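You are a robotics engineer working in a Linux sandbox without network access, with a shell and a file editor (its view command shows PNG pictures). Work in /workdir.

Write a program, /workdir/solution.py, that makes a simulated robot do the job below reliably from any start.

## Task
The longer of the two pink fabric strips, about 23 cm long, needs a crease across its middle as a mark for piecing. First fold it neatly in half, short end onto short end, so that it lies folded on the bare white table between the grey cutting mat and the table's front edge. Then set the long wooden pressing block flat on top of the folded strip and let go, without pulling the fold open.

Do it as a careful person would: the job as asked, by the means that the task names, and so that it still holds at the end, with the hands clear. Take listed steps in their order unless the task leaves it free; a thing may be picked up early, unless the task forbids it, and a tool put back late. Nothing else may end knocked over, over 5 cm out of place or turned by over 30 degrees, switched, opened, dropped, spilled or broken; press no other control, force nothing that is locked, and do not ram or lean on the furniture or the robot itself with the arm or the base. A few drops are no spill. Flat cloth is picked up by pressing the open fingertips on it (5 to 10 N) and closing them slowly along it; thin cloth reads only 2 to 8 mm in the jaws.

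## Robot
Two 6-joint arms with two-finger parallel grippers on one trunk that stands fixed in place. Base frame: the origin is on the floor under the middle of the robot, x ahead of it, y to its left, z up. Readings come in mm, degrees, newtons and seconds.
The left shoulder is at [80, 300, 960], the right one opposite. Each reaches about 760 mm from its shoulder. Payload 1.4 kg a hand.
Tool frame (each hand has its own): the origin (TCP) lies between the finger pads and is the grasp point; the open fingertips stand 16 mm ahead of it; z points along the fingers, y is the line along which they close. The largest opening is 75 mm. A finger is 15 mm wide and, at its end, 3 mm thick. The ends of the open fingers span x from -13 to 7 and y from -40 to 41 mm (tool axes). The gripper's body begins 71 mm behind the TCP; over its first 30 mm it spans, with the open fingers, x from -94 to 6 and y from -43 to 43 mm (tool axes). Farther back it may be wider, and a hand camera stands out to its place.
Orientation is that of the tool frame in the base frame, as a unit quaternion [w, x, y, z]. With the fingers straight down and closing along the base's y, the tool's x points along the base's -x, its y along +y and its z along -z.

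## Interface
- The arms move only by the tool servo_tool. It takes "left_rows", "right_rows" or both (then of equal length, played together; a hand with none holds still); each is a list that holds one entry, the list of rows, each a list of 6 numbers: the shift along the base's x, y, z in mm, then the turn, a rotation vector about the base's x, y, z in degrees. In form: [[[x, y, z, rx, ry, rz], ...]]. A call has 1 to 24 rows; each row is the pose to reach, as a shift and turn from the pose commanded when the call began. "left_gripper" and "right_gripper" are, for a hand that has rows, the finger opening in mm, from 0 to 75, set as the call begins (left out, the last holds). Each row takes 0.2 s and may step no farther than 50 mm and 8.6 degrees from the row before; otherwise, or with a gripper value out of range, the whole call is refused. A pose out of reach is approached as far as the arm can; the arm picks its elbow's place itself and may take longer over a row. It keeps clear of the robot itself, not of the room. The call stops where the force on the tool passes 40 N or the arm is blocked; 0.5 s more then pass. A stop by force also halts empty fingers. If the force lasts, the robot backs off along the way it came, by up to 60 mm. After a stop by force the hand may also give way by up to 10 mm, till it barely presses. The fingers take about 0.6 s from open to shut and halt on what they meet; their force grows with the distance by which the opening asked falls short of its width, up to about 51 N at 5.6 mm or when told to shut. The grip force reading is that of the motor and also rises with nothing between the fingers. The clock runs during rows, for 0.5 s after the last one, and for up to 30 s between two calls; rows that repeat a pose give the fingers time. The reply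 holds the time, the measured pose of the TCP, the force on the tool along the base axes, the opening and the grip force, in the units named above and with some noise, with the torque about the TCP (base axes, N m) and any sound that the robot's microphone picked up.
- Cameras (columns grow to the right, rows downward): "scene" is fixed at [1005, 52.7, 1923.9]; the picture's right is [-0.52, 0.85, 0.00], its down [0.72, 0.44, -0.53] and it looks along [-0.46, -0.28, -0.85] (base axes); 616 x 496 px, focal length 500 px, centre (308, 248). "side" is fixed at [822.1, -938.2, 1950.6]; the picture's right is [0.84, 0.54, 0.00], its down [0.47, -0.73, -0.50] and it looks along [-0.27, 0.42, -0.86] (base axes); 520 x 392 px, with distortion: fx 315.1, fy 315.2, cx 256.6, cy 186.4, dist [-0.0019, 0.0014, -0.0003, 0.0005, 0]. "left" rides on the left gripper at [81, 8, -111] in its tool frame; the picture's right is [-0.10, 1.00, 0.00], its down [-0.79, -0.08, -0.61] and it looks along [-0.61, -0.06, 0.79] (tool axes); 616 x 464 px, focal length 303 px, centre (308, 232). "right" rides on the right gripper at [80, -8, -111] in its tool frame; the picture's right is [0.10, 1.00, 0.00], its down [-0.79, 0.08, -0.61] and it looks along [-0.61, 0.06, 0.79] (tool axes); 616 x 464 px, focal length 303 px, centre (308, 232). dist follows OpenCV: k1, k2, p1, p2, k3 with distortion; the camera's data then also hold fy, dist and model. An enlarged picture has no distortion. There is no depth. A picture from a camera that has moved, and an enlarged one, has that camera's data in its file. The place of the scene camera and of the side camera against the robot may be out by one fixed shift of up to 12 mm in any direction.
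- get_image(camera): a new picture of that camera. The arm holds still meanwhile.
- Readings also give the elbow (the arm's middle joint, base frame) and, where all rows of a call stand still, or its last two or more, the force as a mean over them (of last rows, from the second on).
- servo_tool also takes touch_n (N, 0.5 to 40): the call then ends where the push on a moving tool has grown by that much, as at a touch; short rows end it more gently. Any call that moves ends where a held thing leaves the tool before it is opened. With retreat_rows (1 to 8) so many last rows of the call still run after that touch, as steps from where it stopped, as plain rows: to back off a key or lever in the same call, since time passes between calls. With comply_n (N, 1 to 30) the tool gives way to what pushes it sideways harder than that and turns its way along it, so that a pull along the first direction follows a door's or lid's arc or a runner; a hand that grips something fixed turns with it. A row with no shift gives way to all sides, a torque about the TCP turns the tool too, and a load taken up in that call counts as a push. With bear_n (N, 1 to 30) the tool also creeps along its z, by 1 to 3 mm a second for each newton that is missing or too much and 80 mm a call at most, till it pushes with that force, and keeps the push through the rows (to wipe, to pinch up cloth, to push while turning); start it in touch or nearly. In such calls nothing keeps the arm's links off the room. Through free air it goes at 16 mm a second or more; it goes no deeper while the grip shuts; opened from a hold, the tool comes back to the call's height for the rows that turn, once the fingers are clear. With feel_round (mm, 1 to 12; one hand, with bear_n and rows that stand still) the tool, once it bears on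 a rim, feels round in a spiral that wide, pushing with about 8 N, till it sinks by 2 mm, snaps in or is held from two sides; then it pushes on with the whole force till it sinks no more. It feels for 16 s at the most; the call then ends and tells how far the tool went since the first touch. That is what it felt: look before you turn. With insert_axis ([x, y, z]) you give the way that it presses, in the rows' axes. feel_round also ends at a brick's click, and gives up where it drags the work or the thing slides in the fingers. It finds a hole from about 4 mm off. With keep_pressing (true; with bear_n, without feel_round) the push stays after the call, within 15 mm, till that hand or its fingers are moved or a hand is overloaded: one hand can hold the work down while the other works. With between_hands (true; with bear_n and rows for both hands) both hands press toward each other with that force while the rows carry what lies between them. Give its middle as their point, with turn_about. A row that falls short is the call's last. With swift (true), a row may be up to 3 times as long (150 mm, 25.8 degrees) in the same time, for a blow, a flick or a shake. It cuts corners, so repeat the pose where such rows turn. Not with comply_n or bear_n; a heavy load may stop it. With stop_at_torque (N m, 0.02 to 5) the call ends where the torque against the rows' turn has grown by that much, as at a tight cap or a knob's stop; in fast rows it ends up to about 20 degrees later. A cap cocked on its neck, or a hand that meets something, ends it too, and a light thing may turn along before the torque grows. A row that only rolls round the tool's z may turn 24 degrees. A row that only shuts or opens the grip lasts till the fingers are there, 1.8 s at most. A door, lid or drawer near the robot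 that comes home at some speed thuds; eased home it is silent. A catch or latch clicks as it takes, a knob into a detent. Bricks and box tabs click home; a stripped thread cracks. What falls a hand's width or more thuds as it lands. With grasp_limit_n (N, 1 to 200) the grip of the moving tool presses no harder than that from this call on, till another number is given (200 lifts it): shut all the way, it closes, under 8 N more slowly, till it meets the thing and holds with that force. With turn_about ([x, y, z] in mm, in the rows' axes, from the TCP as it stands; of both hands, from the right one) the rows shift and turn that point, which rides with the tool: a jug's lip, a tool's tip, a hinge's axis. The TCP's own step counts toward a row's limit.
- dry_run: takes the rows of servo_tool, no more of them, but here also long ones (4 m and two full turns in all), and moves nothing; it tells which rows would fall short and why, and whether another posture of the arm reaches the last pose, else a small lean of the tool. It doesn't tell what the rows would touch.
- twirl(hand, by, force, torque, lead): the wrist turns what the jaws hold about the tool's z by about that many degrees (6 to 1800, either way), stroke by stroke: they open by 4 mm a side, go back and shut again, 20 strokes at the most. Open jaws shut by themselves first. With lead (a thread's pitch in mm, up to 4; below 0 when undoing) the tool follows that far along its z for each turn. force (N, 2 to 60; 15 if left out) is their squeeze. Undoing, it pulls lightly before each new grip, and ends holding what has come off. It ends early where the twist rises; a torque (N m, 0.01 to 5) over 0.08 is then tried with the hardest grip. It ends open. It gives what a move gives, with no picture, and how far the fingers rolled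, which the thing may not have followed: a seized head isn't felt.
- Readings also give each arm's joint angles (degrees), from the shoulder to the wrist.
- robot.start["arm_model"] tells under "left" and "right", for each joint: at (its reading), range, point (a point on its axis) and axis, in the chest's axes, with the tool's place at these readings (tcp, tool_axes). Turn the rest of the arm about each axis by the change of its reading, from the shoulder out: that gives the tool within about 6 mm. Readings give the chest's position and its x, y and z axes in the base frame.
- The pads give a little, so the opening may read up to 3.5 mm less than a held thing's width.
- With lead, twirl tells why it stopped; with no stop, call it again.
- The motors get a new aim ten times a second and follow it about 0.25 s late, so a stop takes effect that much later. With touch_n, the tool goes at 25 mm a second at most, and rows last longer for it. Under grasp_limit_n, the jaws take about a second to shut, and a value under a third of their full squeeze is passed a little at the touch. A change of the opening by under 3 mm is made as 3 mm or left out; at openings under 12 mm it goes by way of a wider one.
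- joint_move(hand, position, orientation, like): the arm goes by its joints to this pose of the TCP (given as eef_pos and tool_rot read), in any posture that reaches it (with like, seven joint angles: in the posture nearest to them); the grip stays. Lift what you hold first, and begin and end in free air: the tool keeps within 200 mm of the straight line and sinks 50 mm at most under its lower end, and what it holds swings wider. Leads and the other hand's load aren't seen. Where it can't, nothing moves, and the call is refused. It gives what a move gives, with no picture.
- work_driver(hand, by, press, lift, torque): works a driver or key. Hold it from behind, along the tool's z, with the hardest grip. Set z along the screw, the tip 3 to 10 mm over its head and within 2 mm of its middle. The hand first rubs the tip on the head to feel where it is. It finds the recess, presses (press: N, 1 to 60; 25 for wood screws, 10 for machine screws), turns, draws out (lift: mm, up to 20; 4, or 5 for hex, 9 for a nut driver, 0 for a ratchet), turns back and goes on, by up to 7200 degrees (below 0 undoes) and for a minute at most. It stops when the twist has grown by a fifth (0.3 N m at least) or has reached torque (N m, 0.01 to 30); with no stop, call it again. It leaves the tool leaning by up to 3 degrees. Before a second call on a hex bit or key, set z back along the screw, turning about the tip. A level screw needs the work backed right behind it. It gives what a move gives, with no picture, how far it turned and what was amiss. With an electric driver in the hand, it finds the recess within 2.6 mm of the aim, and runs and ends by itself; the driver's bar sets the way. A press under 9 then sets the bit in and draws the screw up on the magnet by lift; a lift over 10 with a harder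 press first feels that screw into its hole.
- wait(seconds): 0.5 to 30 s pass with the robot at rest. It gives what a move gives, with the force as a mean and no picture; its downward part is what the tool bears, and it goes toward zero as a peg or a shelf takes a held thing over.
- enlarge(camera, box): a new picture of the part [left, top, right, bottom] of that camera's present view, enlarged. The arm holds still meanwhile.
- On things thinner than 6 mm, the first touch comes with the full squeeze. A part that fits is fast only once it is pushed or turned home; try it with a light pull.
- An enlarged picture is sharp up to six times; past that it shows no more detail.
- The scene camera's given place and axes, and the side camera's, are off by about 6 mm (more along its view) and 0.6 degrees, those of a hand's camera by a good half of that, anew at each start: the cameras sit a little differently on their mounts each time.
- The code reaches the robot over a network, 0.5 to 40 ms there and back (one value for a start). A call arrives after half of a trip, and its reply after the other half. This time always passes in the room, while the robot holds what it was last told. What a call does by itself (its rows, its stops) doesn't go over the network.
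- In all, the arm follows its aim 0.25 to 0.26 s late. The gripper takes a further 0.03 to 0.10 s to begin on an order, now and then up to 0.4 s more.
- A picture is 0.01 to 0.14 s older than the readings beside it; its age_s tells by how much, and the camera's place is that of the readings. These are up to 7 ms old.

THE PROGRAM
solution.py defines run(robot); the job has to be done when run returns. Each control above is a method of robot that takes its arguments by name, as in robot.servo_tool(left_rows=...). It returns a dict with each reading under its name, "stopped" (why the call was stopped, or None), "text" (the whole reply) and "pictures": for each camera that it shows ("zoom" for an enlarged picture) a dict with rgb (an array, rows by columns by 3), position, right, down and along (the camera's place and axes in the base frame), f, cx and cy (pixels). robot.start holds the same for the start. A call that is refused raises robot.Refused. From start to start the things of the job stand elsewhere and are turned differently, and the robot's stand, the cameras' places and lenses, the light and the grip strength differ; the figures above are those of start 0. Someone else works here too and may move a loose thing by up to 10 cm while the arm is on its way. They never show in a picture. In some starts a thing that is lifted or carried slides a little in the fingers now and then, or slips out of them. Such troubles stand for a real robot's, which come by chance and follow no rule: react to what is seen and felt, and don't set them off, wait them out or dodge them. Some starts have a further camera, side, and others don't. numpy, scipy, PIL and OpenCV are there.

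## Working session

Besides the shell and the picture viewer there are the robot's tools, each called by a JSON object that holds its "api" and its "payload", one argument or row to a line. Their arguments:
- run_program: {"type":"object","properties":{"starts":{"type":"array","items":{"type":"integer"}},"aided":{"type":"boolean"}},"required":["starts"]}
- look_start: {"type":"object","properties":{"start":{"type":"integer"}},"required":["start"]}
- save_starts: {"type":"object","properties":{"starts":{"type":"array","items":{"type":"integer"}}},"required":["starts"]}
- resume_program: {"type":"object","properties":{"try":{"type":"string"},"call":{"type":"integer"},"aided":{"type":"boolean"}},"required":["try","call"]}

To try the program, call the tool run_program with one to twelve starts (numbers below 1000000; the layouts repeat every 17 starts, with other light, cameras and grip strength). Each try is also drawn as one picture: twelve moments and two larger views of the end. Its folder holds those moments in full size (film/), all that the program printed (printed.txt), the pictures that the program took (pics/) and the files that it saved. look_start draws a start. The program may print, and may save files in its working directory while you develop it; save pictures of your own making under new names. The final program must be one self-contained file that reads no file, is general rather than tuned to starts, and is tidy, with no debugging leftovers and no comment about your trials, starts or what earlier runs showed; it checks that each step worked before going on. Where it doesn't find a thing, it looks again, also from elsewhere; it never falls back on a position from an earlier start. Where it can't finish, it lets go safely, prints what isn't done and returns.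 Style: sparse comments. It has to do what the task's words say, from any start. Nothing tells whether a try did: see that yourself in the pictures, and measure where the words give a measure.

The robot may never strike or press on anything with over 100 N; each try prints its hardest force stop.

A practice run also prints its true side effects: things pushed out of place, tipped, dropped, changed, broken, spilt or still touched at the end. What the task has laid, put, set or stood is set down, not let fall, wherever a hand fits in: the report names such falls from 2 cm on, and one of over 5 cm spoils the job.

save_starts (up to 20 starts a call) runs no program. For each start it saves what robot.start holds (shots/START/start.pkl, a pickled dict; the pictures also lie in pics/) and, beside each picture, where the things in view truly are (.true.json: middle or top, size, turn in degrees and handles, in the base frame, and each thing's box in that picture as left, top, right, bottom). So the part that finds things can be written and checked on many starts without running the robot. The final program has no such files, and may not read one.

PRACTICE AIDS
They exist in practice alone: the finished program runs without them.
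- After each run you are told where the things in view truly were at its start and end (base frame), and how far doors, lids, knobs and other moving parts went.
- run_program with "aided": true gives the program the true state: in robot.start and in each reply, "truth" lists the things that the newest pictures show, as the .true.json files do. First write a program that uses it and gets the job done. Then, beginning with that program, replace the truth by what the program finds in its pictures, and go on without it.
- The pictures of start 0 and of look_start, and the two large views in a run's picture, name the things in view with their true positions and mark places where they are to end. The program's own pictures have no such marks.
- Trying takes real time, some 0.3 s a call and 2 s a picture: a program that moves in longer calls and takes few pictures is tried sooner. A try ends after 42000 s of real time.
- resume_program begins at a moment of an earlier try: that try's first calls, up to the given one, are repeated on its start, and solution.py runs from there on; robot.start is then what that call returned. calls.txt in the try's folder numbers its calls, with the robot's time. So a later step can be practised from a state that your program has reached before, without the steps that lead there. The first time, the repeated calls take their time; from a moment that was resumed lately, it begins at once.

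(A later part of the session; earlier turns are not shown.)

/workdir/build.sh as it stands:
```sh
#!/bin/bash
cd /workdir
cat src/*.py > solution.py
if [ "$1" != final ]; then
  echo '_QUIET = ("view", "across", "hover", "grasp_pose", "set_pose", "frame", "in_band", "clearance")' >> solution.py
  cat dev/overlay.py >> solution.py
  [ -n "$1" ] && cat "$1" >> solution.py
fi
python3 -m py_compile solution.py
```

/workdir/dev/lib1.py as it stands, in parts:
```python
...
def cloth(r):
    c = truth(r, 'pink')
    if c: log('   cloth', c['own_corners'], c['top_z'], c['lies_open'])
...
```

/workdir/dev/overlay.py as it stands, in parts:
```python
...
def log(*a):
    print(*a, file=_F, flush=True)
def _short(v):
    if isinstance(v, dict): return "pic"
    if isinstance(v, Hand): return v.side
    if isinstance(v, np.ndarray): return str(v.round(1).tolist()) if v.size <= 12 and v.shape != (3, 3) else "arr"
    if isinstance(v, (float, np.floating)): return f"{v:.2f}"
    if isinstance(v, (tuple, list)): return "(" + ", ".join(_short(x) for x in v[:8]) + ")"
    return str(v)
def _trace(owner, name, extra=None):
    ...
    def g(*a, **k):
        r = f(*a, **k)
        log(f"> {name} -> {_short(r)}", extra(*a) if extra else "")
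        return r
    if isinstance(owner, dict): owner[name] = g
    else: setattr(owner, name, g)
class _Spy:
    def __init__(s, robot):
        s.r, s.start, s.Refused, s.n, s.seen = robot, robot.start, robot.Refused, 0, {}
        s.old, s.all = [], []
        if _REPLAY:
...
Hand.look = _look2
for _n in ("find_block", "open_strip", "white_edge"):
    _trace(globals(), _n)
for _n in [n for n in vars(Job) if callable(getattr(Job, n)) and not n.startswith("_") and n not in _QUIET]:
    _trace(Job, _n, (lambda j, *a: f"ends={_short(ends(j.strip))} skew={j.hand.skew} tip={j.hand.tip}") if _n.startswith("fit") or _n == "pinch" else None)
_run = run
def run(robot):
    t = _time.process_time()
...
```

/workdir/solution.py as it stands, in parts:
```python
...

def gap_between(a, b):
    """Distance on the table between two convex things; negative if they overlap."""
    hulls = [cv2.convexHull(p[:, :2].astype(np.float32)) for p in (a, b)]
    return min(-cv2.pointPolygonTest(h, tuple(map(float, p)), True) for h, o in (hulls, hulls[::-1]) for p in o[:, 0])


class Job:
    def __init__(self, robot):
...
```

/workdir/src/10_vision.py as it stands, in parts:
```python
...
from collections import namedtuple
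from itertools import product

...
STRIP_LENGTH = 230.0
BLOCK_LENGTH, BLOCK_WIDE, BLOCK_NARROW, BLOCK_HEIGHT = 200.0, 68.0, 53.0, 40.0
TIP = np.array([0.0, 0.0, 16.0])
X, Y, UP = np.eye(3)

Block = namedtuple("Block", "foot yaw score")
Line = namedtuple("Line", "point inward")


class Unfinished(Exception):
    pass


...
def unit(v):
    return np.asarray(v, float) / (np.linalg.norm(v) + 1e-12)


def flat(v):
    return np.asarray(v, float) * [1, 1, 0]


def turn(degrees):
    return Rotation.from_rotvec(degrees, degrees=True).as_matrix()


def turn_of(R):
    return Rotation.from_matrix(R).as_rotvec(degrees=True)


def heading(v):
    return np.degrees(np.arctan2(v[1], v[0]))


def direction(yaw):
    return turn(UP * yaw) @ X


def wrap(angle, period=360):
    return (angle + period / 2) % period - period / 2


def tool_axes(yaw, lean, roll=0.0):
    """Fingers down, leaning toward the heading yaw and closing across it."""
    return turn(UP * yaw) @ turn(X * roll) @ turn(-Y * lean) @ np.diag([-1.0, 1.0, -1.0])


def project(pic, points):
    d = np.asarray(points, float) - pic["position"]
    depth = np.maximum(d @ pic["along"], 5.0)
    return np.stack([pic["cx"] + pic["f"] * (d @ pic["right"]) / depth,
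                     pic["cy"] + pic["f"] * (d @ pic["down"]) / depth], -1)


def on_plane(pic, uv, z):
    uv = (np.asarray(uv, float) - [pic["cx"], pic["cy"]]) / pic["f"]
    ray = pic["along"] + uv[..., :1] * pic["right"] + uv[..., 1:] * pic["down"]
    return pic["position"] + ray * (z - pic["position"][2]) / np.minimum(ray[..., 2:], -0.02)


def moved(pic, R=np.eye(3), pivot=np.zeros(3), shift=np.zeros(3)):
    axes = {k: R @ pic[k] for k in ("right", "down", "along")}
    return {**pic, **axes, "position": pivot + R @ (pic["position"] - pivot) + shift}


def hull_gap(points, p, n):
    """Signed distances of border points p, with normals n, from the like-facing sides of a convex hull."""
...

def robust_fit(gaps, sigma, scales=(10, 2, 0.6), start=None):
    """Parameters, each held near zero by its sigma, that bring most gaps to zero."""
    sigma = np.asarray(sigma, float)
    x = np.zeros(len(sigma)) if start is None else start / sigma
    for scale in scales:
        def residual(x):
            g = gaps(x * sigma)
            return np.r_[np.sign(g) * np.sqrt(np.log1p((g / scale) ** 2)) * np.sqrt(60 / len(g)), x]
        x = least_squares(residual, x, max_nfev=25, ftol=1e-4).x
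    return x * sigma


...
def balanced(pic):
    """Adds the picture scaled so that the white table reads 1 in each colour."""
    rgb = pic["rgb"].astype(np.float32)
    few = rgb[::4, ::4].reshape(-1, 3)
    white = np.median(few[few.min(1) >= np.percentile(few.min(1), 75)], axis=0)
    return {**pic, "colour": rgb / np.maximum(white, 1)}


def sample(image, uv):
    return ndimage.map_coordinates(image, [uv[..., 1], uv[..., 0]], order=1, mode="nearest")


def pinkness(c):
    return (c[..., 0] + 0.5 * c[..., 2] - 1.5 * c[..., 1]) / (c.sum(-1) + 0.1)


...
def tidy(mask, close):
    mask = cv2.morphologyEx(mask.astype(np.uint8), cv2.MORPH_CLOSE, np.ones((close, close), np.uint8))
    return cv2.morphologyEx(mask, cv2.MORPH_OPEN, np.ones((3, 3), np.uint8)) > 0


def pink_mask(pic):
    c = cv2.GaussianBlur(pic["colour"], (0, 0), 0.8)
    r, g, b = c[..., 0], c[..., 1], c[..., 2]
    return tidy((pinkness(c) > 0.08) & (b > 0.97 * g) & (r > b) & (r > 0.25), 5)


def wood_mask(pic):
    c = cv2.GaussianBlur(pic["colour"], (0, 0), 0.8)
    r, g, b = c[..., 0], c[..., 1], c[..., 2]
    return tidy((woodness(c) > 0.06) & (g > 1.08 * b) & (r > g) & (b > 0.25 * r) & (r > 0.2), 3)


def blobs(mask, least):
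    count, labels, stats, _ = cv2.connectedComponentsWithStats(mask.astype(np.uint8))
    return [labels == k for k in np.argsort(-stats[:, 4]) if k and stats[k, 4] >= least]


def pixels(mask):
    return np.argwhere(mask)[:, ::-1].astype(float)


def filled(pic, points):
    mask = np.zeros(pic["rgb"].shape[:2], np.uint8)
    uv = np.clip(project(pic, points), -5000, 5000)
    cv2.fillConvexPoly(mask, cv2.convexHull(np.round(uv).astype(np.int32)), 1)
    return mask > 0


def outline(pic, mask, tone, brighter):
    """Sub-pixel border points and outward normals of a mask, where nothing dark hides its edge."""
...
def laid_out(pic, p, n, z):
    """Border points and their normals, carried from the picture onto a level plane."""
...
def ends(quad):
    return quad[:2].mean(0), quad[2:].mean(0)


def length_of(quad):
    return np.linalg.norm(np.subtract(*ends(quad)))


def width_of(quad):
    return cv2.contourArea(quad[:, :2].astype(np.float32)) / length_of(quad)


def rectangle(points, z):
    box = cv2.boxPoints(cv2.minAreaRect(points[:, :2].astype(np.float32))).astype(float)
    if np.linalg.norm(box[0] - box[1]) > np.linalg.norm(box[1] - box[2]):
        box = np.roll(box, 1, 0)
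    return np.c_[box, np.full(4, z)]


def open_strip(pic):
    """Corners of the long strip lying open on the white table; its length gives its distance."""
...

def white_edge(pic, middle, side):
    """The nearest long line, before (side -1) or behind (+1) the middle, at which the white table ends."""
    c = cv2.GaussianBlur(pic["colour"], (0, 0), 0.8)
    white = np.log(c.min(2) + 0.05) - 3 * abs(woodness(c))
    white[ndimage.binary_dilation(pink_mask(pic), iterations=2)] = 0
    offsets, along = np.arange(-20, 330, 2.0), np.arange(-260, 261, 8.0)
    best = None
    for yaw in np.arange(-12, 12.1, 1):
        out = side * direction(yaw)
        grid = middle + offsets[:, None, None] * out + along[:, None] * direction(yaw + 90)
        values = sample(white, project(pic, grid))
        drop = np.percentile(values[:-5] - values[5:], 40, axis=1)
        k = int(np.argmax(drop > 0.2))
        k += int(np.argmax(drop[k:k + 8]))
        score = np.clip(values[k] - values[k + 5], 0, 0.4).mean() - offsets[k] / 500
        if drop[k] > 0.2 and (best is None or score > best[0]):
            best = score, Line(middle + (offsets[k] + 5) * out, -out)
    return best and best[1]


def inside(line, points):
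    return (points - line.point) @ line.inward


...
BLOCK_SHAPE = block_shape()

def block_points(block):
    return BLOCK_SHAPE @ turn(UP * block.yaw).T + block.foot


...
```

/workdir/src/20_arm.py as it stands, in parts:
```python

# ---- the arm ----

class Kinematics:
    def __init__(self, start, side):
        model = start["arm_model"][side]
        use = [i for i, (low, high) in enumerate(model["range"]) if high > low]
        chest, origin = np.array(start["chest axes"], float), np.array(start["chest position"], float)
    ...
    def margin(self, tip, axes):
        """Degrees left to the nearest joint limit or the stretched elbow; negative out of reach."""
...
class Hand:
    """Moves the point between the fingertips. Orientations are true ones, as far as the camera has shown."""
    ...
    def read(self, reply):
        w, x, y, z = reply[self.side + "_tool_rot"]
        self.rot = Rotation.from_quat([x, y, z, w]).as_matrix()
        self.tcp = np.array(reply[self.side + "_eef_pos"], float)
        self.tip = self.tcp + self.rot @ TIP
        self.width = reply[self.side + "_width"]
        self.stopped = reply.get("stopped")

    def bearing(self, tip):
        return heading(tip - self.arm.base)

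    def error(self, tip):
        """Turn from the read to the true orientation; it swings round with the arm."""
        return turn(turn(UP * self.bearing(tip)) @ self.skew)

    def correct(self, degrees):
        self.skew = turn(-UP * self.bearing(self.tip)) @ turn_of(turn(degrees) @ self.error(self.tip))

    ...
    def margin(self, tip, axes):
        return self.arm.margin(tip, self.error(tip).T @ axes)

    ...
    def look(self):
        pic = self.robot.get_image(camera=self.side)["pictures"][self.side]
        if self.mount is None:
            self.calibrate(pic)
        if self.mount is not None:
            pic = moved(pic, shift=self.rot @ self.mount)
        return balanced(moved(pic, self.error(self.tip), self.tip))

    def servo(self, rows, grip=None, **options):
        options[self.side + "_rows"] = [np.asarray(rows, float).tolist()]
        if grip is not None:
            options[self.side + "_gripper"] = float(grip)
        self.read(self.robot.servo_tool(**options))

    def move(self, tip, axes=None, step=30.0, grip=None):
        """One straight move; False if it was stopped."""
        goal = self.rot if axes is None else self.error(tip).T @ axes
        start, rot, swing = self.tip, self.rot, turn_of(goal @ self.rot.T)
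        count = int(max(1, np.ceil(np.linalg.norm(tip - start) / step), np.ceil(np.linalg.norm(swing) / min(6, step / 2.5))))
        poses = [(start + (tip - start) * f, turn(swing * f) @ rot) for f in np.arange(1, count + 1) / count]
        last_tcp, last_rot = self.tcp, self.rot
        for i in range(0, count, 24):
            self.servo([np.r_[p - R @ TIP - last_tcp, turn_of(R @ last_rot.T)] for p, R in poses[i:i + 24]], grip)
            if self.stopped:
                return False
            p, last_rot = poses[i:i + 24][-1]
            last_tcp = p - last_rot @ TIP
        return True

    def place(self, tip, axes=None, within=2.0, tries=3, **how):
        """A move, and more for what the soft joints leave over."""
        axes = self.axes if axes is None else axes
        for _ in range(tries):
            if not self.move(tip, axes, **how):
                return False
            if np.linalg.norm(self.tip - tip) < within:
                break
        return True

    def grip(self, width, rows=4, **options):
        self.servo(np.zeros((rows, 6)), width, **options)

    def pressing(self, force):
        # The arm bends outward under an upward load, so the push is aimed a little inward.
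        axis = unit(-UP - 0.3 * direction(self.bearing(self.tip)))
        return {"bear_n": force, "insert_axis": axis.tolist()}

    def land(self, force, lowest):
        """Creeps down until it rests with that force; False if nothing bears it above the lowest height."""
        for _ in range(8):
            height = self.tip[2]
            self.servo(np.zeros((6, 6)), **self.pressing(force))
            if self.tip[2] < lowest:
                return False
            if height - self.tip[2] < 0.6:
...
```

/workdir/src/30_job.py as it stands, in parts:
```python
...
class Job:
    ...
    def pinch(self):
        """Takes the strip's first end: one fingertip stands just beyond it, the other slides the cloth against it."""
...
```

```bash
cd /workdir && cat > tmp/t9.py <<'E'
import pickle,sys,numpy as np,re,glob
exec(open('/workdir/src/10_vision.py').read())
np.set_printoptions(precision=1,suppress=True,linewidth=200)
ims=[]
for d in sorted(glob.glob('runs/01[012]_*')):
    P=pickle.load(open(f'{d}/pics.pkl','rb')); L=open(f'{d}/log.txt').read()
    pre=L.split('> inspect_fold')[0]
    n=int(re.findall(r'#(\d+) get_image right',pre)[-1])
    T=np.array(eval(re.findall(r'TRUE long pink (.*)',pre)[-1])[0],float)
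    z=float(re.findall(r'> pinch.*?ends=\(\[.*?, .*?, (.*?)\]',pre)[0])
    pic=balanced([p for p in P if p[0]==n][0][1])
    b=blobs(pink_mask(pic),800)[0]
    box=rectangle(on_plane(pic,pixels(b),z+3),z)
    u=unit(T[2:].mean(0)-np.array(eval(re.findall(r'> inspect_fold -> \((\[.*?\])',L)[0]))); 
    u=unit(flat(np.subtract(*ends(box)))); u*=np.sign(u[1]); m=T[:2].mean(0)-T[2:].mean(0)
    k=cv2.GaussianBlur(pinkness(pic['colour']),(0,0),2)
    print(d[5:],'L %.1f W %.1f'%(length_of(box),width_of(box)),'true along %.1f side %.1f'%(m@u,m@np.cross(u,UP)),'top',b[0].any(), (np.percentile(k[ndimage.binary_erosion(b,iterations=3)],[5,50,80,97,99.5])*100))
E
python3 tmp/t9.py
```

```text
010_start0 L 113.9 W 70.4 true along -4.9 side 2.4 top False [11.7 15.3 16.8 29.4 35.1]
010_start14 L 118.2 W 68.8 true along -12.0 side 0.3 top False [13.8 17.  18.4 35.9 38.3]
011_start102 L 114.5 W 71.0 true along 5.9 side 1.4 top False [12.8 16.4 17.3 20.4 31.4]
011_start107 L 115.6 W 71.9 true along 6.4 side 0.8 top True [13.3 16.7 17.7 19.4 31.4]
011_start108 L 114.3 W 70.5 true along -5.4 side 1.4 top False [13.3 16.6 17.6 30.9 35.9]
011_start110 L 116.8 W 69.2 true along 11.1 side -4.3 top False [12.4 16.1 17.4 19.4 29.6]
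011_start111 L 117.9 W 75.6 true along -18.6 side -16.7 top True [13.7 16.9 19.9 34.7 37. ]
011_start112 L 112.6 W 69.9 true along -2.9 side 2.6 top False [11.1 14.  16.  27.2 34.3]
012_start204 L 114.9 W 70.6 true along -3.7 side 0.8 top False [12.1 15.7 16.8 29.  35.5]
012_start205 L 114.4 W 71.7 true along 1.7 side 2.7 top False [14.1 17.5 18.5 23.9 34.6]
012_start209 L 115.5 W 70.8 true along -4.9 side 2.2 top False [14.1 17.5 18.6 31.8 36.9]
012_start210 L 114.6 W 71.1 true along -1.0 side 3.9 top True [13.2 16.7 17.7 24.4 32.7]
012_start212 L 113.7 W 71.4 true along -0.8 side 2.4 top True [13.6 17.  18.1 23.8 35.7]
012_start213 L 111.6 W 69.8 true along -2.3 side 2.7 top True [13.  16.3 17.5 30.2 36.3]
012_start214 L 114.8 W 68.3 true along -6.6 side 1.4 top False [14.1 17.4 18.5 31.  36.7]
012_start217 L 112.4 W 70.2 true along -2.2 side 1.9 top True [12.  15.8 17.  22.4 32.3]
```

```bash
cd /workdir && cat >> tmp/t9.py <<'E'
    pts=on_plane(pic,pixels(b),z)-box.mean(0); a=pts@u; s=pts@np.cross(u,UP); a-=np.percentile(a,.2)
    print('     ',[round(float(np.ptp(s[abs(a-c)<3])),1) for c in range(10,111,10)], re.findall(r'> overhang -> (\S+)',L)[-1])
E
python3 tmp/t9.py | paste - - | sed -e 's/top.*\]\s*\[/[/' | cut -c1-190
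```

```text
010_start0 L 113.9 W 70.4 true along -4.9 side 2.4 [71.3, 69.2, 67.3, 64.5, 64.4, 64.5, 64.6, 64.5, 64.8, 65.9, 67.4] -0.08
010_start14 L 118.2 W 68.8 true along -12.0 side 0.3 [70.0, 67.9, 65.5, 63.4, 62.8, 62.8, 62.2, 63.4, 63.9, 65.8, 61.4] -4.82
011_start102 L 114.5 W 71.0 true along 5.9 side 1.4 [71.9, 69.9, 67.0, 64.8, 63.9, 64.1, 64.1, 63.4, 64.3, 64.4, 67.0] 11.14
011_start107 L 115.6 W 71.9 true along 6.4 side 0.8 [73.1, 69.5, 66.9, 64.2, 63.6, 63.8, 63.9, 63.1, 64.2, 64.1, 66.5] 27.14
011_start108 L 114.3 W 70.5 true along -5.4 side 1.4 [71.3, 69.5, 66.7, 64.7, 64.3, 64.6, 64.7, 64.5, 64.9, 65.8, 66.6] -0.01
011_start110 L 116.8 W 69.2 true along 11.1 side -4.3 [70.3, 68.0, 64.5, 63.5, 64.1, 64.6, 64.5, 64.6, 63.9, 62.2, 57.4] 20.48
011_start111 L 117.9 W 75.6 true along -18.6 side -16.7 [61.8, 63.8, 66.2, 71.1, 71.6, 72.9, 74.1, 75.2, 75.5, 74.0, 61.8] -1.33
011_start112 L 112.6 W 69.9 true along -2.9 side 2.6 [71.1, 69.2, 66.5, 64.6, 64.0, 64.2, 64.4, 64.4, 65.1, 65.8, 67.5] 3.11
012_start204 L 114.9 W 70.6 true along -3.7 side 0.8 [71.4, 69.5, 66.7, 63.9, 63.5, 63.5, 63.5, 63.2, 63.5, 64.1, 66.5] -1.82
012_start205 L 114.4 W 71.7 true along 1.7 side 2.7 [72.4, 70.9, 67.6, 65.0, 64.8, 65.1, 65.1, 65.1, 65.6, 66.6, 70.0] 2.39
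012_start209 L 115.5 W 70.8 true along -4.9 side 2.2 [71.7, 70.0, 67.2, 64.6, 64.5, 64.7, 64.7, 64.8, 65.0, 66.2, 68.5] -2.67
012_start210 L 114.6 W 71.1 true along -1.0 side 3.9 [69.1, 68.2, 66.7, 65.9, 65.4, 65.6, 65.9, 66.6, 66.9, 68.1, 70.9] -0.18
012_start212 L 113.7 W 71.4 true along -0.8 side 2.4 [72.1, 69.8, 66.4, 64.4, 64.0, 64.0, 64.2, 64.3, 64.5, 65.7, 68.5] 0.74
012_start213 L 111.6 W 69.8 true along -2.3 side 2.7 [70.6, 68.3, 65.7, 63.8, 63.4, 63.6, 63.6, 63.0, 63.9, 67.5, 71.0] 2.62
012_start214 L 114.8 W 68.3 true along -6.6 side 1.4 [69.4, 68.2, 66.3, 64.9, 64.7, 65.0, 65.1, 64.9, 66.0, 67.6, 48.7] 3.09
012_start217 L 112.4 W 70.2 true along -2.2 side 1.9 [70.0, 69.2, 66.0, 63.9, 63.1, 63.2, 63.4, 63.3, 64.0, 64.5, 66.8] -0.90
```

```bash
cd /workdir && cp -r src tmp/src_v1 && python3 - <<'E'
s=open('src/10_vision.py').read()
s=s.replace('''Block = namedtuple("Block", "foot yaw score")
Line = namedtuple("Line", "point inward")


class Unfinished(Exception):
    pass
''','''Block = namedtuple("Block", "foot axes score")
Line = namedtuple("Line", "point inward")


class Setback(Exception):
    """A step did not work, but may on another try."""


class Unfinished(Exception):
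    """The job cannot go on."""
''')
s=s.replace('''def robust_fit(gaps, sigma, scales=(10, 2, 0.6), start=None):''','''def gap_between(a, b):
    """Distance on the table between two convex things; negative if they overlap."""
    hulls = [cv2.convexHull(p[:, :2].astype(np.float32)) for p in (a, b)]
    return min(-cv2.pointPolygonTest(h, tuple(map(float, p)), True) for h, o in (hulls, hulls[::-1]) for p in o[:, 0])


def robust_fit(gaps, sigma, scales):''')
s=s.replace('''    x = np.zeros(len(sigma)) if start is None else start / sigma
''','''    x = np.zeros(len(sigma))
''')
s=s.replace('''def length_of(quad):''','''def axis_of(quad):
    near, far = ends(quad)
    return unit(far - near)


def length_of(quad):''')
s=s.replace('''def white_edge(pic''','''def cloth_near(pic, place, reach=200):
    """The largest pink patch whose middle lies within reach of a place on the table."""
    for blob in blobs(pink_mask(pic), 120):
        if np.linalg.norm(on_plane(pic, pixels(blob).mean(0), place[2]) - place) < reach:
            return blob
    return None


def white_edge(pic''')
i=s.index('def block_points(block)')
s=s[:i]+'''def level_block(foot, yaw):
    return Block(foot, turn(UP * yaw), 0)


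def yaw_of(block):
    return heading(block.axes[:, 0])


def block_points(block):
    return BLOCK_SHAPE @ block.axes.T + block.foot


def carried(block, R, pivot, shift=0):
    return block._replace(foot=pivot + R @ (block.foot - pivot) + shift, axes=R @ block.axes)


def fit_block(pic, p, n, block, pivot, sigma):
    """Shifts the block along its own axes and turns it about the pivot till it fits the border points."""
    p, n = p[::1 + len(p) // 300], n[::1 + len(p) // 300]
    mm = pic["f"] / np.linalg.norm(block.foot - pic["position"])

    def posed(x):
        return carried(block, turn(block.axes @ x[3:]), pivot, block.axes @ x[:3])

    def gaps(x):
        return hull_gap(project(pic, block_points(posed(x))), p, n) / mm

    x = robust_fit(gaps, sigma, (12, 3, 1))
    return posed(x)._replace(score=np.exp(-(gaps(x) / 3) ** 2).mean())


def find_block(pic, z, front, guess=None):
    """The pose of the block on the table at height z that best explains a wood-coloured patch."""
    height, width = pic["rgb"].shape[:2]
    ground = on_plane(pic, np.stack(np.meshgrid(np.arange(width), np.arange(height)), -1), z)
    over_table = inside(front, ground) > 0
    wood = wood_mask(pic) & over_table
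    visible = over_table & (wood | (pic["colour"].max(2) > 0.4))
    sigma = [80, 80, 5, 2, 2, 30] if "tip" in pic else [80, 80, 0.1, 0.01, 0.01, 30]
    best = None
    for blob in blobs(wood, 150)[:5]:
        box = rectangle(on_plane(pic, pixels(blob)[::3], z + BLOCK_HEIGHT / 2), z)
        if not (60 < length_of(box) < 420 and 25 < width_of(box) < 160):
            continue
        p, n = outline(pic, blob, woodness, 0.5)
        keep = sample(over_table.astype(np.float32), p + 3 * n) > 0.9
        if keep.sum() < 40:
            continue
        starts = [(box.mean(0), heading(axis_of(box)))]
        if guess is not None:
            starts.append((guess.foot, yaw_of(guess)))
        for (foot, yaw), flip in product(starts, (0, 180)):
            block = fit_block(pic, p[keep], n[keep], level_block(foot, yaw + flip), pic.get("tip", foot), sigma)
            shape = filled(pic, block_points(block))
            overlap = (shape & blob).sum() / max(((shape & visible & (blob | ~wood)) | blob).sum(), 1)
            if (shape & blob).sum() > 0.3 * shape.sum() and (best is None or block.score * overlap > best.score):
                best = block._replace(score=block.score * overlap)
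    return best if best is not None and best.score > 0.5 else None


def held_block(pic, block):
    """Where the block now sits between the fingers: it can only slide and pivot in their plane."""
    near = ndimage.binary_dilation(filled(pic, block_points(block)), iterations=15)
    p, n = outline(pic, wood_mask(pic) & near, woodness, 0.5)
    if len(p) < 60:
        return block
    seen = fit_block(pic, p, n, block, pic["tip"], [4, 1, 10, 0.5, 3, 0.5])
    return seen if seen.score > 0.5 else block
'''
open('src/10_vision.py','w').write(s)

s=open('src/20_arm.py').read()
s=s.replace('''    def error(self, tip):''','''    def facing(self, tip, yaw, period=360):
        """The heading equal to yaw that twists the wrist least."""
        return self.bearing(tip) + wrap(yaw - self.bearing(tip), period)

    def error(self, tip):''')
s=s.replace('''        return balanced(moved(pic, self.error(self.tip), self.tip))
''','''        return {**balanced(moved(pic, self.error(self.tip), self.tip)), "tip": self.tip}
''')
i=s.index('    def move(self')
s=s[:i]+'''    def move(self, tip, axes=None, step=30.0, grip=None):
        goal = self.rot if axes is None else self.error(tip).T @ axes
        start, rot, swing = self.tip, self.rot, turn_of(goal @ self.rot.T)
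        count = int(np.ceil(max(1, np.linalg.norm(tip - start) / step, np.linalg.norm(swing) / min(6, step / 2.5))))
        poses = [(start + (tip - start) * f, turn(swing * f) @ rot) for f in np.arange(1, count + 1) / count]
        for i in range(0, count, 24):
            if i and np.linalg.norm(self.tip - poses[i - 1][0]) > 20:
                break
            tip_from, rot_from = poses[i - 1] if i else (start, rot)
            self.servo([np.r_[p - R @ TIP - tip_from + rot_from @ TIP, turn_of(R @ rot_from.T)]
                        for p, R in poses[i:i + 24]], grip)
            if self.stopped:
                raise Setback(f"the {self.side} arm was {self.stopped}")

    def place(self, tip, axes=None, within=2.0, tries=2, step=15.0):
        """A move, and more for what the soft joints leave over."""
        axes = self.axes if axes is None else axes
        for _ in range(tries):
            self.move(tip, axes, step)
            if np.linalg.norm(self.tip - tip) < within:
                break

    def hover(self, tip, yaw, lean, grip=None):
        """Goes to a point in free air, leaning as much more as the reach needs."""
        twist = wrap(heading(self.axes[:, 1]) - 90 - self.bearing(self.tip))
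        if abs(wrap(yaw - self.bearing(tip)) - twist) > 150:
            self.hover((self.tip + tip) / 2, self.bearing((self.tip + tip) / 2), lean)
        lean = next((a for a in np.arange(lean, 50, 4) if self.margin(tip, tool_axes(yaw, a)) > 4), lean)
        self.move(tip, tool_axes(yaw, lean), grip=grip)

    def park(self):
        if np.linalg.norm(self.tip - self.home[0]) > 30:
            self.move(*self.home, grip=FULL_OPEN)

    def grip(self, width, rows=5, **options):
        self.servo(np.zeros((rows, 6)), width, **options)

    def pressing(self, force):
        # The arm bends outward under an upward load, so a firm push is aimed a little inward.
        axis = unit(-UP - 0.06 * (force - 2) * direction(self.bearing(self.tip)))
        return {"bear_n": force, "insert_axis": axis.tolist()}

    def land(self, force, lowest):
        """Creeps down until it rests with that force; False if nothing bears it above the lowest height."""
        for _ in range(10):
            height = self.tip[2]
            self.servo(np.zeros((6, 6)), **self.pressing(force))
            if self.tip[2] < lowest:
                return False
            if height - self.tip[2] < 0.6:
                return True
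        return False
'''
s=s.replace('''# ---- the arm ----

''','''# ---- the arm ----

FULL_OPEN = 75.0


''')
open('src/20_arm.py','w').write(s)
E
cat > src/30_job.py <<'E'


# ---- the job ----

PINCH_OPEN = 26.0
PINCH_BEYOND = 4.0
PINCH_LEAN = 12.0
PINCH_FORCE = 7.0
# Roll of the fingers and the gap they close to. A loose pinch leaves no sharp kink in the cloth.
PINCHES = ((1.0, 5.5), (2.2, 4.0), (0.0, 3.0), (3.0, 0.0))
FOLD_LOOP = 8.0
BLOCK_CLEARANCE = 40.0
GRASP_HEIGHT = 13.0
CARRY_HEIGHT = 30.0
SET_FORCE = 4.0

Grasp = namedtuple("Grasp", "hand yaw lean roll offset")
Route = namedtuple("Route", "grasp foot swing")


def grip_pose(grasp, foot):
    tip = foot + grasp.offset * direction(grasp.yaw) + GRASP_HEIGHT * UP
    return tip, tool_axes(grasp.yaw, grasp.lean, grasp.roll)


def drawn_back(tip, axes, height):
    """The pose moved back along the fingers till it is that much higher."""
    return tip + axes[:, 2] * height / axes[2, 2], axes


def grasps(hand, block, stretch):
    """Reachable ways to take the block across its middle; stretched ones are rolled or farther off centre."""
    offsets, rolls = ((-15, -30), (0, -7, 7, -12, 12)) if stretch else ((0, -15), (0,))
    choices = product((10, 18, 26, 34, 42), rolls, offsets, (0, 180))
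    for lean, roll, offset, flip in sorted(choices, key=lambda c: c[0] + 3 * abs(c[1]) + 1.2 * abs(c[2])):
        grasp = Grasp(hand, hand.facing(block.foot, yaw_of(block) + flip), lean, roll, offset)
        tip, axes = grip_pose(grasp, block.foot)
        poses = (tip, tip + (CARRY_HEIGHT + 6) * UP, drawn_back(tip, axes, 40)[0])
        if all(hand.margin(p, axes) > 3 for p in poses):
            yield grasp


def route_to(block, goal, hands, stretch):
    """A grasp and a turn that bring the block to the goal, either way round, within the arm's reach."""
    for grasp in (g for hand in hands for g in grasps(hand, block, stretch)):
        hand = grasp.hand
        swings = [(change, hand.facing(goal.foot, yaw_of(goal) + change + flip) - grasp.yaw)
                  for change, flip in product((0, -3, 3), (0, 180))]
        for _, swing in sorted(swings, key=lambda s: abs(s[0]) + abs(s[1]) / 40):
            path = [(1, 0)] + [(f, CARRY_HEIGHT + 6) for f in (1, 0.75, 0.5, 0.25)]
            if all(hand.margin(*grip_pose(grasp._replace(yaw=grasp.yaw + f * swing, roll=(1 - f) * grasp.roll),
                                          block.foot + f * (goal.foot - block.foot) + h * UP)) > 3 for f, h in path):
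                return Route(grasp, goal.foot, swing)
    return None


class Job:
    def __init__(self, robot):
        self.robot = robot
        self.hands = [Hand(robot, side) for side in ("right", "left")]
        self.cameras = [c for c in ("scene", "side") if c in robot.start["pictures"]]
        self.shifts = {c: np.zeros(3) for c in self.cameras}
        self.table = self.front = self.mat = self.block = None
        # The strip's corners as if it lay open, the rectangle it now covers, and whether that is a neat fold.
        self.strip = self.cloth = None
        self.folded = False
        self.pinches = cycle(PINCHES)

    @property
    def hand(self):
        return self.hands[0]

    # -- looking --

    def fixed(self, camera, pic):
        return {**balanced(moved(pic, shift=self.shifts[camera])), "camera": camera}

    def views(self):
        return [self.fixed(c, self.robot.get_image(camera=c)["pictures"][c]) for c in self.cameras]

    def first_views(self):
        return [self.fixed(c, self.robot.start["pictures"][c]) for c in self.cameras]

    def enlarged(self, pic, centre, radius):
        height, width = pic["rgb"].shape[:2]
        half = pic["f"] * radius / np.linalg.norm(centre - pic["position"]) * np.array([1, height / width])
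        middle = np.clip(project(pic, centre), half, [width, height] - half)
        box = [int(v) for v in np.r_[middle - half, middle + half]]
        return self.fixed(pic["camera"], self.robot.enlarge(camera=pic["camera"], box=box)["pictures"]["zoom"])

    def outlooks(self, first):
        """Sets of pictures from ever more places; moving an arm also uncovers what it hid."""
        yield first
        for hand in self.hands:
            hand.park()
        yield self.views()
        for hand in self.hands:
            for yaw in (0, 35, -35, 60):
                yaw *= -np.sign(hand.arm.base[1])
                tip = flat(hand.arm.base) + (320 + abs(yaw)) * direction(yaw) + hand.home[0][2] * UP
                hand.hover(tip, yaw, 25, FULL_OPEN)
                yield [hand.look()] + self.views()
            hand.park()

    def seek(self, what, find, merit, first=()):
        for pictures in self.outlooks(first):
            found = [f for f in map(find, pictures) if f is not None]
            if found:
                return max(found, key=merit)
        raise Unfinished(what + " was not found")

    def seek_block(self, first=()):
        self.block = self.seek("the wooden block", lambda pic: find_block(pic, self.table, self.front),
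                               lambda block: block.score, first)

    def survey(self):
        """Finds the strip, the table's height, the bare band and the block."""
        sightings = []

        def find_strip(pic):
            quad = open_strip(pic)
            if quad is not None and "camera" in pic:
                close = open_strip(self.enlarged(pic, quad.mean(0), 190))
                quad = quad if close is None else close
                sightings.append((pic, project(pic, quad)))
            return quad

        # A strip that is partly hidden seems farther away, so the highest estimate is the best.
        self.strip = self.cloth = self.seek("the long pink strip", find_strip, lambda q: q[0, 2], self.first_views())
        self.table = self.strip[0, 2]
        self.hands.sort(key=lambda hand: np.linalg.norm(hand.arm.base - self.strip.mean(0)))
        self.study_cloth()
        middle = self.strip.mean(0)
        for pic, corners in sightings:
            shift = middle - on_plane(pic, corners, self.table).mean(0)
            if np.linalg.norm(shift) < 40:
                self.shifts[pic["camera"]] = shift
        self.front, self.mat = (
            self.seek(name, lambda pic: white_edge(pic, middle, side), lambda e: -inside(e, middle), self.first_views())
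            for name, side in (("the table's front edge", -1), ("the cutting mat", 1)))
        self.seek_block(self.first_views())

    def room(self, points):
        """How far the points keep inside the bare band."""
        return min(inside(self.front, points).min(), inside(self.mat, points).min())

    def across(self, quad):
        return self.hand.facing(quad.mean(0), heading(axis_of(quad)) + 90, 180)

    def study_cloth(self):
        """Looks at the whole strip from above, wherever and however it lies."""
        def find_cloth(pic):
            blob = cloth_near(pic, self.cloth.mean(0))
            return None if blob is None else rectangle(on_plane(pic, pixels(blob), self.table), self.table)

        self.hands[1].park()
        for _ in range(4):
            yaw, height = self.across(self.strip), 30 + 0.37 * length_of(self.cloth)
            self.hand.hover(self.cloth.mean(0) - 0.2 * height * direction(yaw) + height * UP, yaw, 14, FULL_OPEN)
            pic = self.hand.look()
            blob = cloth_near(pic, self.cloth.mean(0))
            if blob is None:
                self.cloth = self.seek("the long pink strip", find_cloth, length_of)
                continue
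            self.cloth = find_cloth(pic)
            if blob[2:-2, 2:-2].sum() < blob.sum():
                continue
            if length_of(self.cloth) < 0.85 * STRIP_LENGTH:
                return pic, blob
            swing = wrap(heading(axis_of(self.cloth)) - heading(axis_of(self.strip)), 180)
            swing = turn(UP * (swing if abs(swing) > 8 else 0))
            self.strip = (self.strip - self.strip.mean(0)) @ swing.T + self.cloth.mean(0)
            if self.fit_strip(pic, [30, 30, 30, 3, 3, 3]):
                self.cloth, self.table = self.strip, self.strip[0, 2]
                return pic, blob
            self.strip = self.cloth
        raise Setback("the strip could not be made out")

    def fit_strip(self, pic, sigma):
        """Updates the strip's place and the hand's true orientation from the open strip's outline."""
        blob = cloth_near(pic, self.strip.mean(0))
        p, n = ([], []) if blob is None else outline(pic, blob, pinkness, 0.85)
        if len(p) < 100:
            return False

        def gaps(x):
            return hull_gap(project(moved(pic, turn(x[3:]), pic["tip"]), self.strip + x[:3]), p, n)

        x = robust_fit(gaps, sigma, (10, 2, 0.5))
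        if (abs(gaps(x)) < 1.5).mean() < 0.6:
            return False
        self.strip = self.strip + x[:3]
        self.hand.correct(x[3:])
        return True

    def fit_far_end(self, pic, yaw_sigma):
        """Follows the part of the strip that still lies on the table beyond the hand."""
        far = ends(self.strip)[1]
        patches = [b for b in blobs(pink_mask(pic), 800) if (b & filled(pic, self.strip)).any()]
        if not patches:
            return False
        p, n = laid_out(pic, *outline(pic, np.any(patches, axis=0), pinkness, 0.85), self.table)
        keep = (p - pic["tip"][:2]) @ axis_of(self.strip)[:2] > 10
        p, n = p[keep], n[keep]
        if len(p) < 40:
            return False

        def posed(x):
            return (self.strip - far) @ turn(UP * x[2]).T + far + [x[0], x[1], 0]

        x = robust_fit(lambda x: hull_gap(posed(x)[:, :2], p, n), [40, 40, yaw_sigma], (10, 2, 0.7))
        if (abs(hull_gap(posed(x)[:, :2], p, n)) < 2).mean() < 0.5:
            return False
        self.strip = posed(x)
        return True

    def overhang(self, pic):
        """How far the upper layer will reach past the lower one, judged by where the crease lies."""
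        far, along = ends(self.strip)[1], axis_of(self.strip)
        blob = cloth_near(pic, far)
        points = np.zeros((0, 3)) if blob is None else on_plane(pic, pixels(blob), self.table + 5) - far
        points = points[abs(points @ np.cross(along, UP)) < 20]
        if not len(points):
            raise Setback("the strip was lost from view")
        return length_of(self.strip) + 2 * np.percentile(points @ along, 0.2) - FOLD_LOOP

    def judge_fold(self, pic, blob):
        """A neat fold is half as long as the strip and no wider; it is measured where both layers lie flat."""
        along = axis_of(self.cloth) * np.sign(axis_of(self.cloth) @ axis_of(self.strip))
        points = on_plane(pic, pixels(blob), self.table + 2)
        a, b = points @ along, points @ np.cross(UP, along)
        start, end = np.percentile(a[abs(b - np.median(b)) < 20], [0.2, 99.8])
        sides = np.percentile(b[abs(a - start - 0.7 * (end - start)) < 6], [0.5, 99.5])
        self.cloth = np.array([u * along + v * np.cross(UP, along) + self.table * UP for u, v in
                               ((start, sides[0]), (start, sides[1]), (end, sides[1]), (end, sides[0]))])
        return (end - start < length_of(self.strip) / 2 + 5 and np.ptp(sides) < width_of(self.strip) + 8
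                and self.room(self.cloth) > 0)

    # -- folding --

    def pinch(self):
        """Takes an end: one fingertip stands just beyond it, the other slides the cloth against it."""
        hand, (roll, gap) = self.hand, next(self.pinches)
        if axis_of(self.strip) @ (self.block.foot - self.strip.mean(0)) < 0:
            self.strip = np.roll(self.strip, 2, 0)
        yaw, along = self.across(self.strip), axis_of(self.strip)
        axes = tool_axes(yaw, PINCH_LEAN, roll * np.sign(along @ direction(yaw + 90)))

        def spot():
            return ends(self.strip)[0] + along * (PINCH_OPEN / 2 - PINCH_BEYOND) + 2 * direction(yaw)

        def look(sigma):
            if not self.fit_strip(hand.look(), sigma):
                raise Setback("the strip did not lie where it had been seen")

        hand.hover(spot() + 50 * along + 65 * UP, yaw, PINCH_LEAN, PINCH_OPEN)
        look([30, 30, 4, 1, 1, 2])
        hand.place(spot() + 18 * UP, axes, 3)
        look([10, 10, 3, 0.7, 0.7, 1])
        hand.place(spot() + 11 * UP, axes, 1.5)
        if not hand.land(PINCH_FORCE, self.table - 12):
            raise Setback("the table was not felt where it was seen")
        self.table = self.strip[:, 2] = hand.tip[2] - 1.5
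        self.fit_strip(hand.look(), [10, 10, 0.3, 0.7, 1, 1])
        aside = (hand.tip - ends(self.strip)[0]) @ direction(yaw)
        hand.grip(gap, 8, **hand.pressing(PINCH_FORCE))
        return aside

    def reopen(self, pic, blob):
        """Takes the upturned end of the upper, paler layer and lays a poor fold open again."""
        hand = self.hand
        pale = blobs(tidy(blob & (cv2.GaussianBlur(pinkness(pic["colour"]), (0, 0), 2) < 0.235), 3), 500)
        if not pale:
            raise Setback("the upper layer of the fold could not be made out")
        points = on_plane(pic, pixels(pale[0]), self.table + 3)
        yaw = heading(axis_of(self.strip))
        along = direction(yaw + wrap(heading(axis_of(rectangle(points, 0))) - yaw, 90))
        reach = np.percentile(points @ along, 99)
        lip = points[points @ along > reach - 30].mean(0)
        lip += along * (reach - 5 - lip @ along)
        yaw = hand.facing(lip, heading(along) + 90, 180)
        hand.hover(lip + 35 * UP, yaw, PINCH_LEAN, 30)
        hand.place(lip + 14 * UP, tool_axes(yaw, PINCH_LEAN), 2)
        hand.place(lip + UP, tool_axes(yaw, PINCH_LEAN), 1.2, 4, 4)
        hand.grip(0)
        self.lead(0.5 * length_of(self.strip), 88)
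        self.check_held(hand.look(), 15)
        self.lead(length_of(self.strip) - 5, 30)
        return 0.0

    def lead(self, short, height, aside=0.0, tries=1):
        """Brings the held end over the strip's middle line, that far short of the far end."""
        yaw = self.across(self.strip)
        tip = ends(self.strip)[1] - short * axis_of(self.strip) + aside * direction(yaw) + height * UP
        self.hand.place(tip, tool_axes(yaw, PINCH_LEAN), 2, tries, 5 if height < 20 else 9)

    def check_held(self, pic, yaw_sigma):
        u, v = project(pic, pic["tip"]).astype(int)
        if pink_mask(pic)[v - 20:v + 20, u - 20:u + 20].mean() < 0.04:
            raise Setback("the strip's end was not held")
        if not self.fit_far_end(pic, yaw_sigma):
            raise Setback("the strip's other end was lost from view")

    def make_room(self):
        """Draws the strip along the table till the fold will lie in the bare band and clear of the block."""
        along, block = axis_of(self.strip), block_points(self.block)
        half = np.vstack([self.strip[2:], self.strip[2:] - along * STRIP_LENGTH / 2])
        shifts = [-back * along + side * np.cross(UP, along)
                  for back, side in product(range(0, 121, 10), range(-90, 91, 10)) if back >= abs(side)]
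        shift = next((s for s in sorted(shifts, key=np.linalg.norm) if self.room(half + s) > 15
                      and gap_between(self.strip + s - 8 * along, block) > BLOCK_CLEARANCE), np.zeros(3))
        if shift.any():
            self.hand.move(flat(self.hand.tip) + (self.table + 30) * UP, step=8)
            self.hand.move(self.hand.tip + shift, step=8)
            self.strip = self.strip + shift
            self.cloth = self.cloth + shift

    def carry_over(self, aside):
        hand, length = self.hand, length_of(self.strip)
        self.lead(length - 25, 50, aside)
        self.lead(length / 2, 88, aside)
        self.check_held(hand.look(), 15)
        self.lead(55, 42, aside)
        self.fit_far_end(hand.look(), 2)
        short = 30
        for _ in range(5):
            self.lead(short, 11, aside, 2)
            pic = hand.look()
            self.fit_far_end(pic, 0.3)
            over = self.overhang(pic)
            short = (ends(self.strip)[1] - hand.tip) @ axis_of(self.strip) + max(over, -20)
            if over > -2 or short < 0:
                break
        hand.grip(22)
        hand.move(hand.tip + 60 * UP, step=8)
        self.cloth = np.vstack([(self.strip[:2] + self.strip[:1:-1]) / 2, self.strip[2:]])

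    def tend_strip(self):
        pic, blob = self.study_cloth()
        is_open = length_of(self.cloth) > 0.85 * STRIP_LENGTH
        self.folded = not is_open and self.judge_fold(pic, blob)
        if not self.folded:
            aside = self.pinch() if is_open else self.reopen(pic, blob)
            self.make_room()
            self.carry_over(aside)

    # -- the block --

    def goal(self):
        return level_block(self.cloth.mean(0), heading(axis_of(self.cloth)))

    def resting_places(self):
        """Places in the bare band, beside the strip, from which the block can be brought onto it."""
        goal, sideways = self.goal(), np.cross(UP, self.front.inward)
        middle = goal.foot + self.front.inward * (inside(self.mat, goal.foot) - inside(self.front, goal.foot)) / 2
        sideways *= np.sign(sideways @ (self.hands[1].arm.base - middle))
        for far, out, swing in product((230, 280, 190, 330), (0, -30, 30), (0, -20, 20)):
            place = level_block(middle + far * sideways + out * self.front.inward, heading(sideways) + swing)
            points = block_points(place)
            if (self.room(points) > 15 and gap_between(points, self.cloth) > BLOCK_CLEARANCE
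                    and route_to(place, goal, [self.hand], False)):
                yield place

    def plan(self, onto_fold):
        places = list(islice(self.resting_places(), 8))
        for stretch in (False, True):
            for goal in [self.goal()] * onto_fold + places:
                route = route_to(self.block, goal, self.hands, stretch)
                if route:
                    return route
        raise Unfinished("the block lies out of reach")

    def see_block(self, hand):
        """Finds the block with the hand's camera; it lies level, so any tilt seen is the hand's own error."""
        guess, self.block = self.block, None
        seen = find_block(hand.look(), self.table, self.front, guess)
        if seen is None:
            raise Setback("the block was not where it had been seen")
        tilt = np.degrees(np.cross(seen.axes[:, 2], UP))
        hand.correct(tilt)
        self.block = carried(seen, turn(tilt), hand.tip)
        return self.block.foot - guess.foot

    def view_block(self, hand, yaw):
        for other in self.hands:
            if other is not hand:
                other.park()
        hand.hover(flat(self.block.foot) - 55 * direction(yaw) + (self.table + 80) * UP, yaw, 12, FULL_OPEN)
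        return np.linalg.norm(self.see_block(hand))

    def take_block(self, grasp):
        hand = grasp.hand

        def above(height):
            yaw = grasp.yaw + wrap(yaw_of(self.block) - grasp.yaw, 180)
            return drawn_back(*grip_pose(grasp._replace(yaw=yaw), self.block.foot + 4 * self.block.axes[:, 0]), height)

        for _ in range(3):
            hand.place(*above(42), 2)
            if np.linalg.norm(self.see_block(hand)) > 30:
                raise Setback("the block was moved")
            off = hand.tip - above(42)[0]
            if abs(off @ hand.axes[:, 1]) < 2 and np.linalg.norm(off) < 8:
                break
        else:
            if abs(off @ hand.axes[:, 1]) > 4 or np.linalg.norm(off) > 15:
                raise Setback("the hand did not get over the block")
        hand.move(*above(18), step=6)
        hand.place(*above(0), 4, step=6)
        hand.grip(0, 6)
        if not BLOCK_NARROW - 4 < hand.width < BLOCK_WIDE:
            self.block = None
            raise Setback("the block was not caught")
        # The jaws draw the block square between them.
        side = hand.axes[:, 1] * np.sign(hand.axes[:, 1] @ self.block.axes[:, 1])
        block = carried(self.block, turn(np.degrees(np.cross(self.block.axes[:, 1], side))), hand.tip)
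        self.block = block._replace(foot=block.foot + side * ((hand.tip - block.foot) @ side))

    def bring(self, hand, foot, axes, step):
        """Moves the held block to a pose and checks how it sits in the fingers afterwards."""
        block, tip, before = self.block, hand.tip, hand.axes
        R, self.block = axes @ block.axes.T, None
        hand.move(foot + R @ (tip - block.foot), R @ before, step)
        if hand.width < BLOCK_NARROW - 10:
            raise Setback("the block slipped out of the fingers")
        block = held_block(hand.look(), carried(block, hand.axes @ before.T, tip, hand.tip - tip))
        along, _, up = (hand.tip - block.foot) @ block.axes
        if up > BLOCK_HEIGHT - 12 or abs(along) > 55 or block.axes[2, 2] < np.cos(np.radians(18)):
            raise Setback("the block slid in the fingers")
        self.block = block

    def carry_block(self, route):
        hand, start, yaw = route.grasp.hand, flat(self.block.foot) + self.table * UP, yaw_of(self.block)
        roll = route.grasp.roll * np.sign(self.block.axes[:, 0] @ direction(route.grasp.yaw))
        legs = int(np.ceil(max(np.linalg.norm(route.foot - start) / 70, abs(route.swing) / 35, 1)))
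        for f in np.linspace(0, 1, legs + 1):
            axes = turn(UP * (yaw + f * route.swing)) @ turn(X * (1 - f) * roll)
            foot = start + f * (route.foot - start) + (CARRY_HEIGHT + (1 - f) * abs(roll) / 2) * UP
            for _ in range(4):
                self.bring(hand, foot, axes, 14 if f else 7)
                off = self.block.foot - foot
                if abs(off[2]) < 7 and (f < 1 or np.linalg.norm(off[:2]) < 5):
                    break
        for _ in range(2):
            self.bring(hand, route.foot + 18 * UP, axes, 5)
            if np.linalg.norm(flat(self.block.foot - route.foot)) < 2.5:
                break
        if not hand.land(SET_FORCE, hand.tip[2] - (self.block.foot[2] - self.table) - 15):
            raise Setback("the block did not come to rest")
        self.block = level_block(route.foot, yaw + route.swing)
        self.release(hand)

    def release(self, hand):
        hand.grip(FULL_OPEN)
        hand.move(*drawn_back(hand.tip, hand.axes, max(self.table + 75 - hand.tip[2], 10)), step=8)

    def move_block(self, onto_fold):
        route = self.plan(onto_fold)
        for _ in range(3):
            grasp = route.grasp
            shift = self.view_block(grasp.hand, grasp.yaw)
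            route = self.plan(onto_fold)
            if route.grasp.hand is grasp.hand and abs(route.grasp.yaw - grasp.yaw) < 20 and shift < 35:
                break
        else:
            raise Setback("no steady way to take the block was found")
        self.take_block(route.grasp)
        self.carry_block(route)
        self.view_block(route.grasp.hand, route.grasp.yaw + route.swing)

    def block_on_fold(self):
        goal = self.goal()
        along, aside, _ = (self.block.foot - goal.foot) @ goal.axes
        return abs(along) < 28 and abs(aside) < 13 and abs(wrap(yaw_of(self.block) - yaw_of(goal), 180)) < 12

    def fold_covered(self):
        """With the hands clear, no camera may see more than a rim of the strip."""
        for hand in self.hands:
            hand.park()
        place = self.cloth.mean(0)
        for pic in self.views():
            blob = cloth_near(pic, place)
            if blob is not None and blob.sum() > 0.4 * filled(pic, self.cloth).sum():
                self.cloth = self.cloth + on_plane(pic, pixels(blob).mean(0), self.table) - place
                return False
        return True

    # -- the whole --

    def let_go(self):
        """Sets down whatever a hand holds, opens it and lifts it clear."""
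        for hand in self.hands:
            if self.table is None or hand.tip[2] > self.table + 70 and hand.width > BLOCK_WIDE:
                continue
            if BLOCK_NARROW - 10 < hand.width < BLOCK_WIDE:
                hand.land(SET_FORCE, self.table - 5)
                self.block = None
                self.release(hand)
            else:
                hand.grip(min(hand.width + 20, FULL_OPEN))
                hand.move(flat(hand.tip) + max(self.table + 80, hand.tip[2]) * UP, step=10)

    def step(self):
        """Does the next thing that the table calls for; True once the job is done."""
        if self.front is None:
            self.survey()
        if self.block is None:
            self.seek_block()
            if gap_between(block_points(self.block), self.cloth) > 0:
                self.folded = False
        if not self.folded:
            if gap_between(block_points(self.block), self.cloth) < -15:
                self.move_block(False)
            else:
                self.tend_strip()
        elif not self.block_on_fold():
            self.move_block(True)
        else:
            self.folded = self.fold_covered()
            return self.folded
        return False

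    def do(self):
        trouble = "the fold did not come out neat"
        for _ in range(20):
            try:
                if self.step():
                    return
            except Setback as setback:
                trouble = setback
                with suppress(Setback):
                    self.let_go()
        raise Unfinished(trouble)


def run(robot):
    job = Job(robot)
    try:
        job.do()
    except Exception as reason:
        left = "setting the block on the fold" if job.folded else "folding the strip and setting the block on it"
        print(f"Not done: {left} ({reason}).")
        with suppress(Setback, robot.Refused):
            job.let_go()
            for hand in job.hands:
                hand.park()
E
sed -i 's/^from itertools import product/from contextlib import suppress\nfrom itertools import cycle, islice, product/' src/10_vision.py
python3 - <<'E'
s=open('/workdir/dev/overlay.py').read()
s=s.replace('''        r = f(*a, **k)
        log(''','''        try:
            r = f(*a, **k)
        except Exception as e:
            if not getattr(e, "told", 0):
                e.told = 1
                log(f"! {name}: {e!r}" if isinstance(e, (Setback, Unfinished)) else _tb.format_exc())
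                print(f"! {name}: {e!r}"[:130])
            raise
        log(''')
s=s.replace('''    if isinstance(v, Hand): return v.side
''','''    if isinstance(v, Hand): return v.side
    if isinstance(v, Block): return f"Block({_short(v.foot)} yaw {yaw_of(v):.1f} tilt {np.degrees(np.cross(UP, v.axes[:, 2])) @ v.axes[:, :2]} s {v.score:.2f})"
    if isinstance(v, np.ndarray) and v.dtype == bool: return "mask"
''')
s=s.replace('''for _n in ("find_block", "open_strip", "white_edge"):''','''for _n in ("find_block", "open_strip", "white_edge", "held_block"):''')
s=s.replace('''    _trace(Job, _n, (lambda j, *a: f"ends={_short(ends(j.strip))} skew={j.hand.skew} tip={j.hand.tip}") if _n.startswith("fit") or _n == "pinch" else None)''','''    _trace(Job, _n, (lambda j, *a: f"ends={_short(ends(j.strip))} skew={j.hand.skew} tip={j.hand.tip}") if _n.startswith("fit") or _n == "pinch"
           else (lambda j, h: f"{_short(j.block)} skew={h.skew}") if _n == "see_block"
           else (lambda j, *a: f"mid={j.cloth.mean(0)} yaw={heading(axis_of(j.cloth)):.1f} L={length_of(j.cloth) - length_of(j.strip) / 2:.1f} W={width_of(j.cloth) - width_of(j.strip):.1f}") if _n == "judge_fold" else None)''')
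open('/workdir/dev/overlay.py','w').write(s)
s=open('/workdir/build.sh').read()
s=s.replace('("view", "across", "hover", "grasp_pose", "set_pose", "frame", "in_band", "clearance")','("fixed", "views", "first_views", "enlarged", "outlooks", "room", "across", "goal", "resting_places", "lead", "bring", "seek", "release")')
open('/workdir/build.sh','w').write(s)
E
./build.sh && python3 -m pyflakes solution.py 2>/dev/null | head
```

```text
(no output)
```

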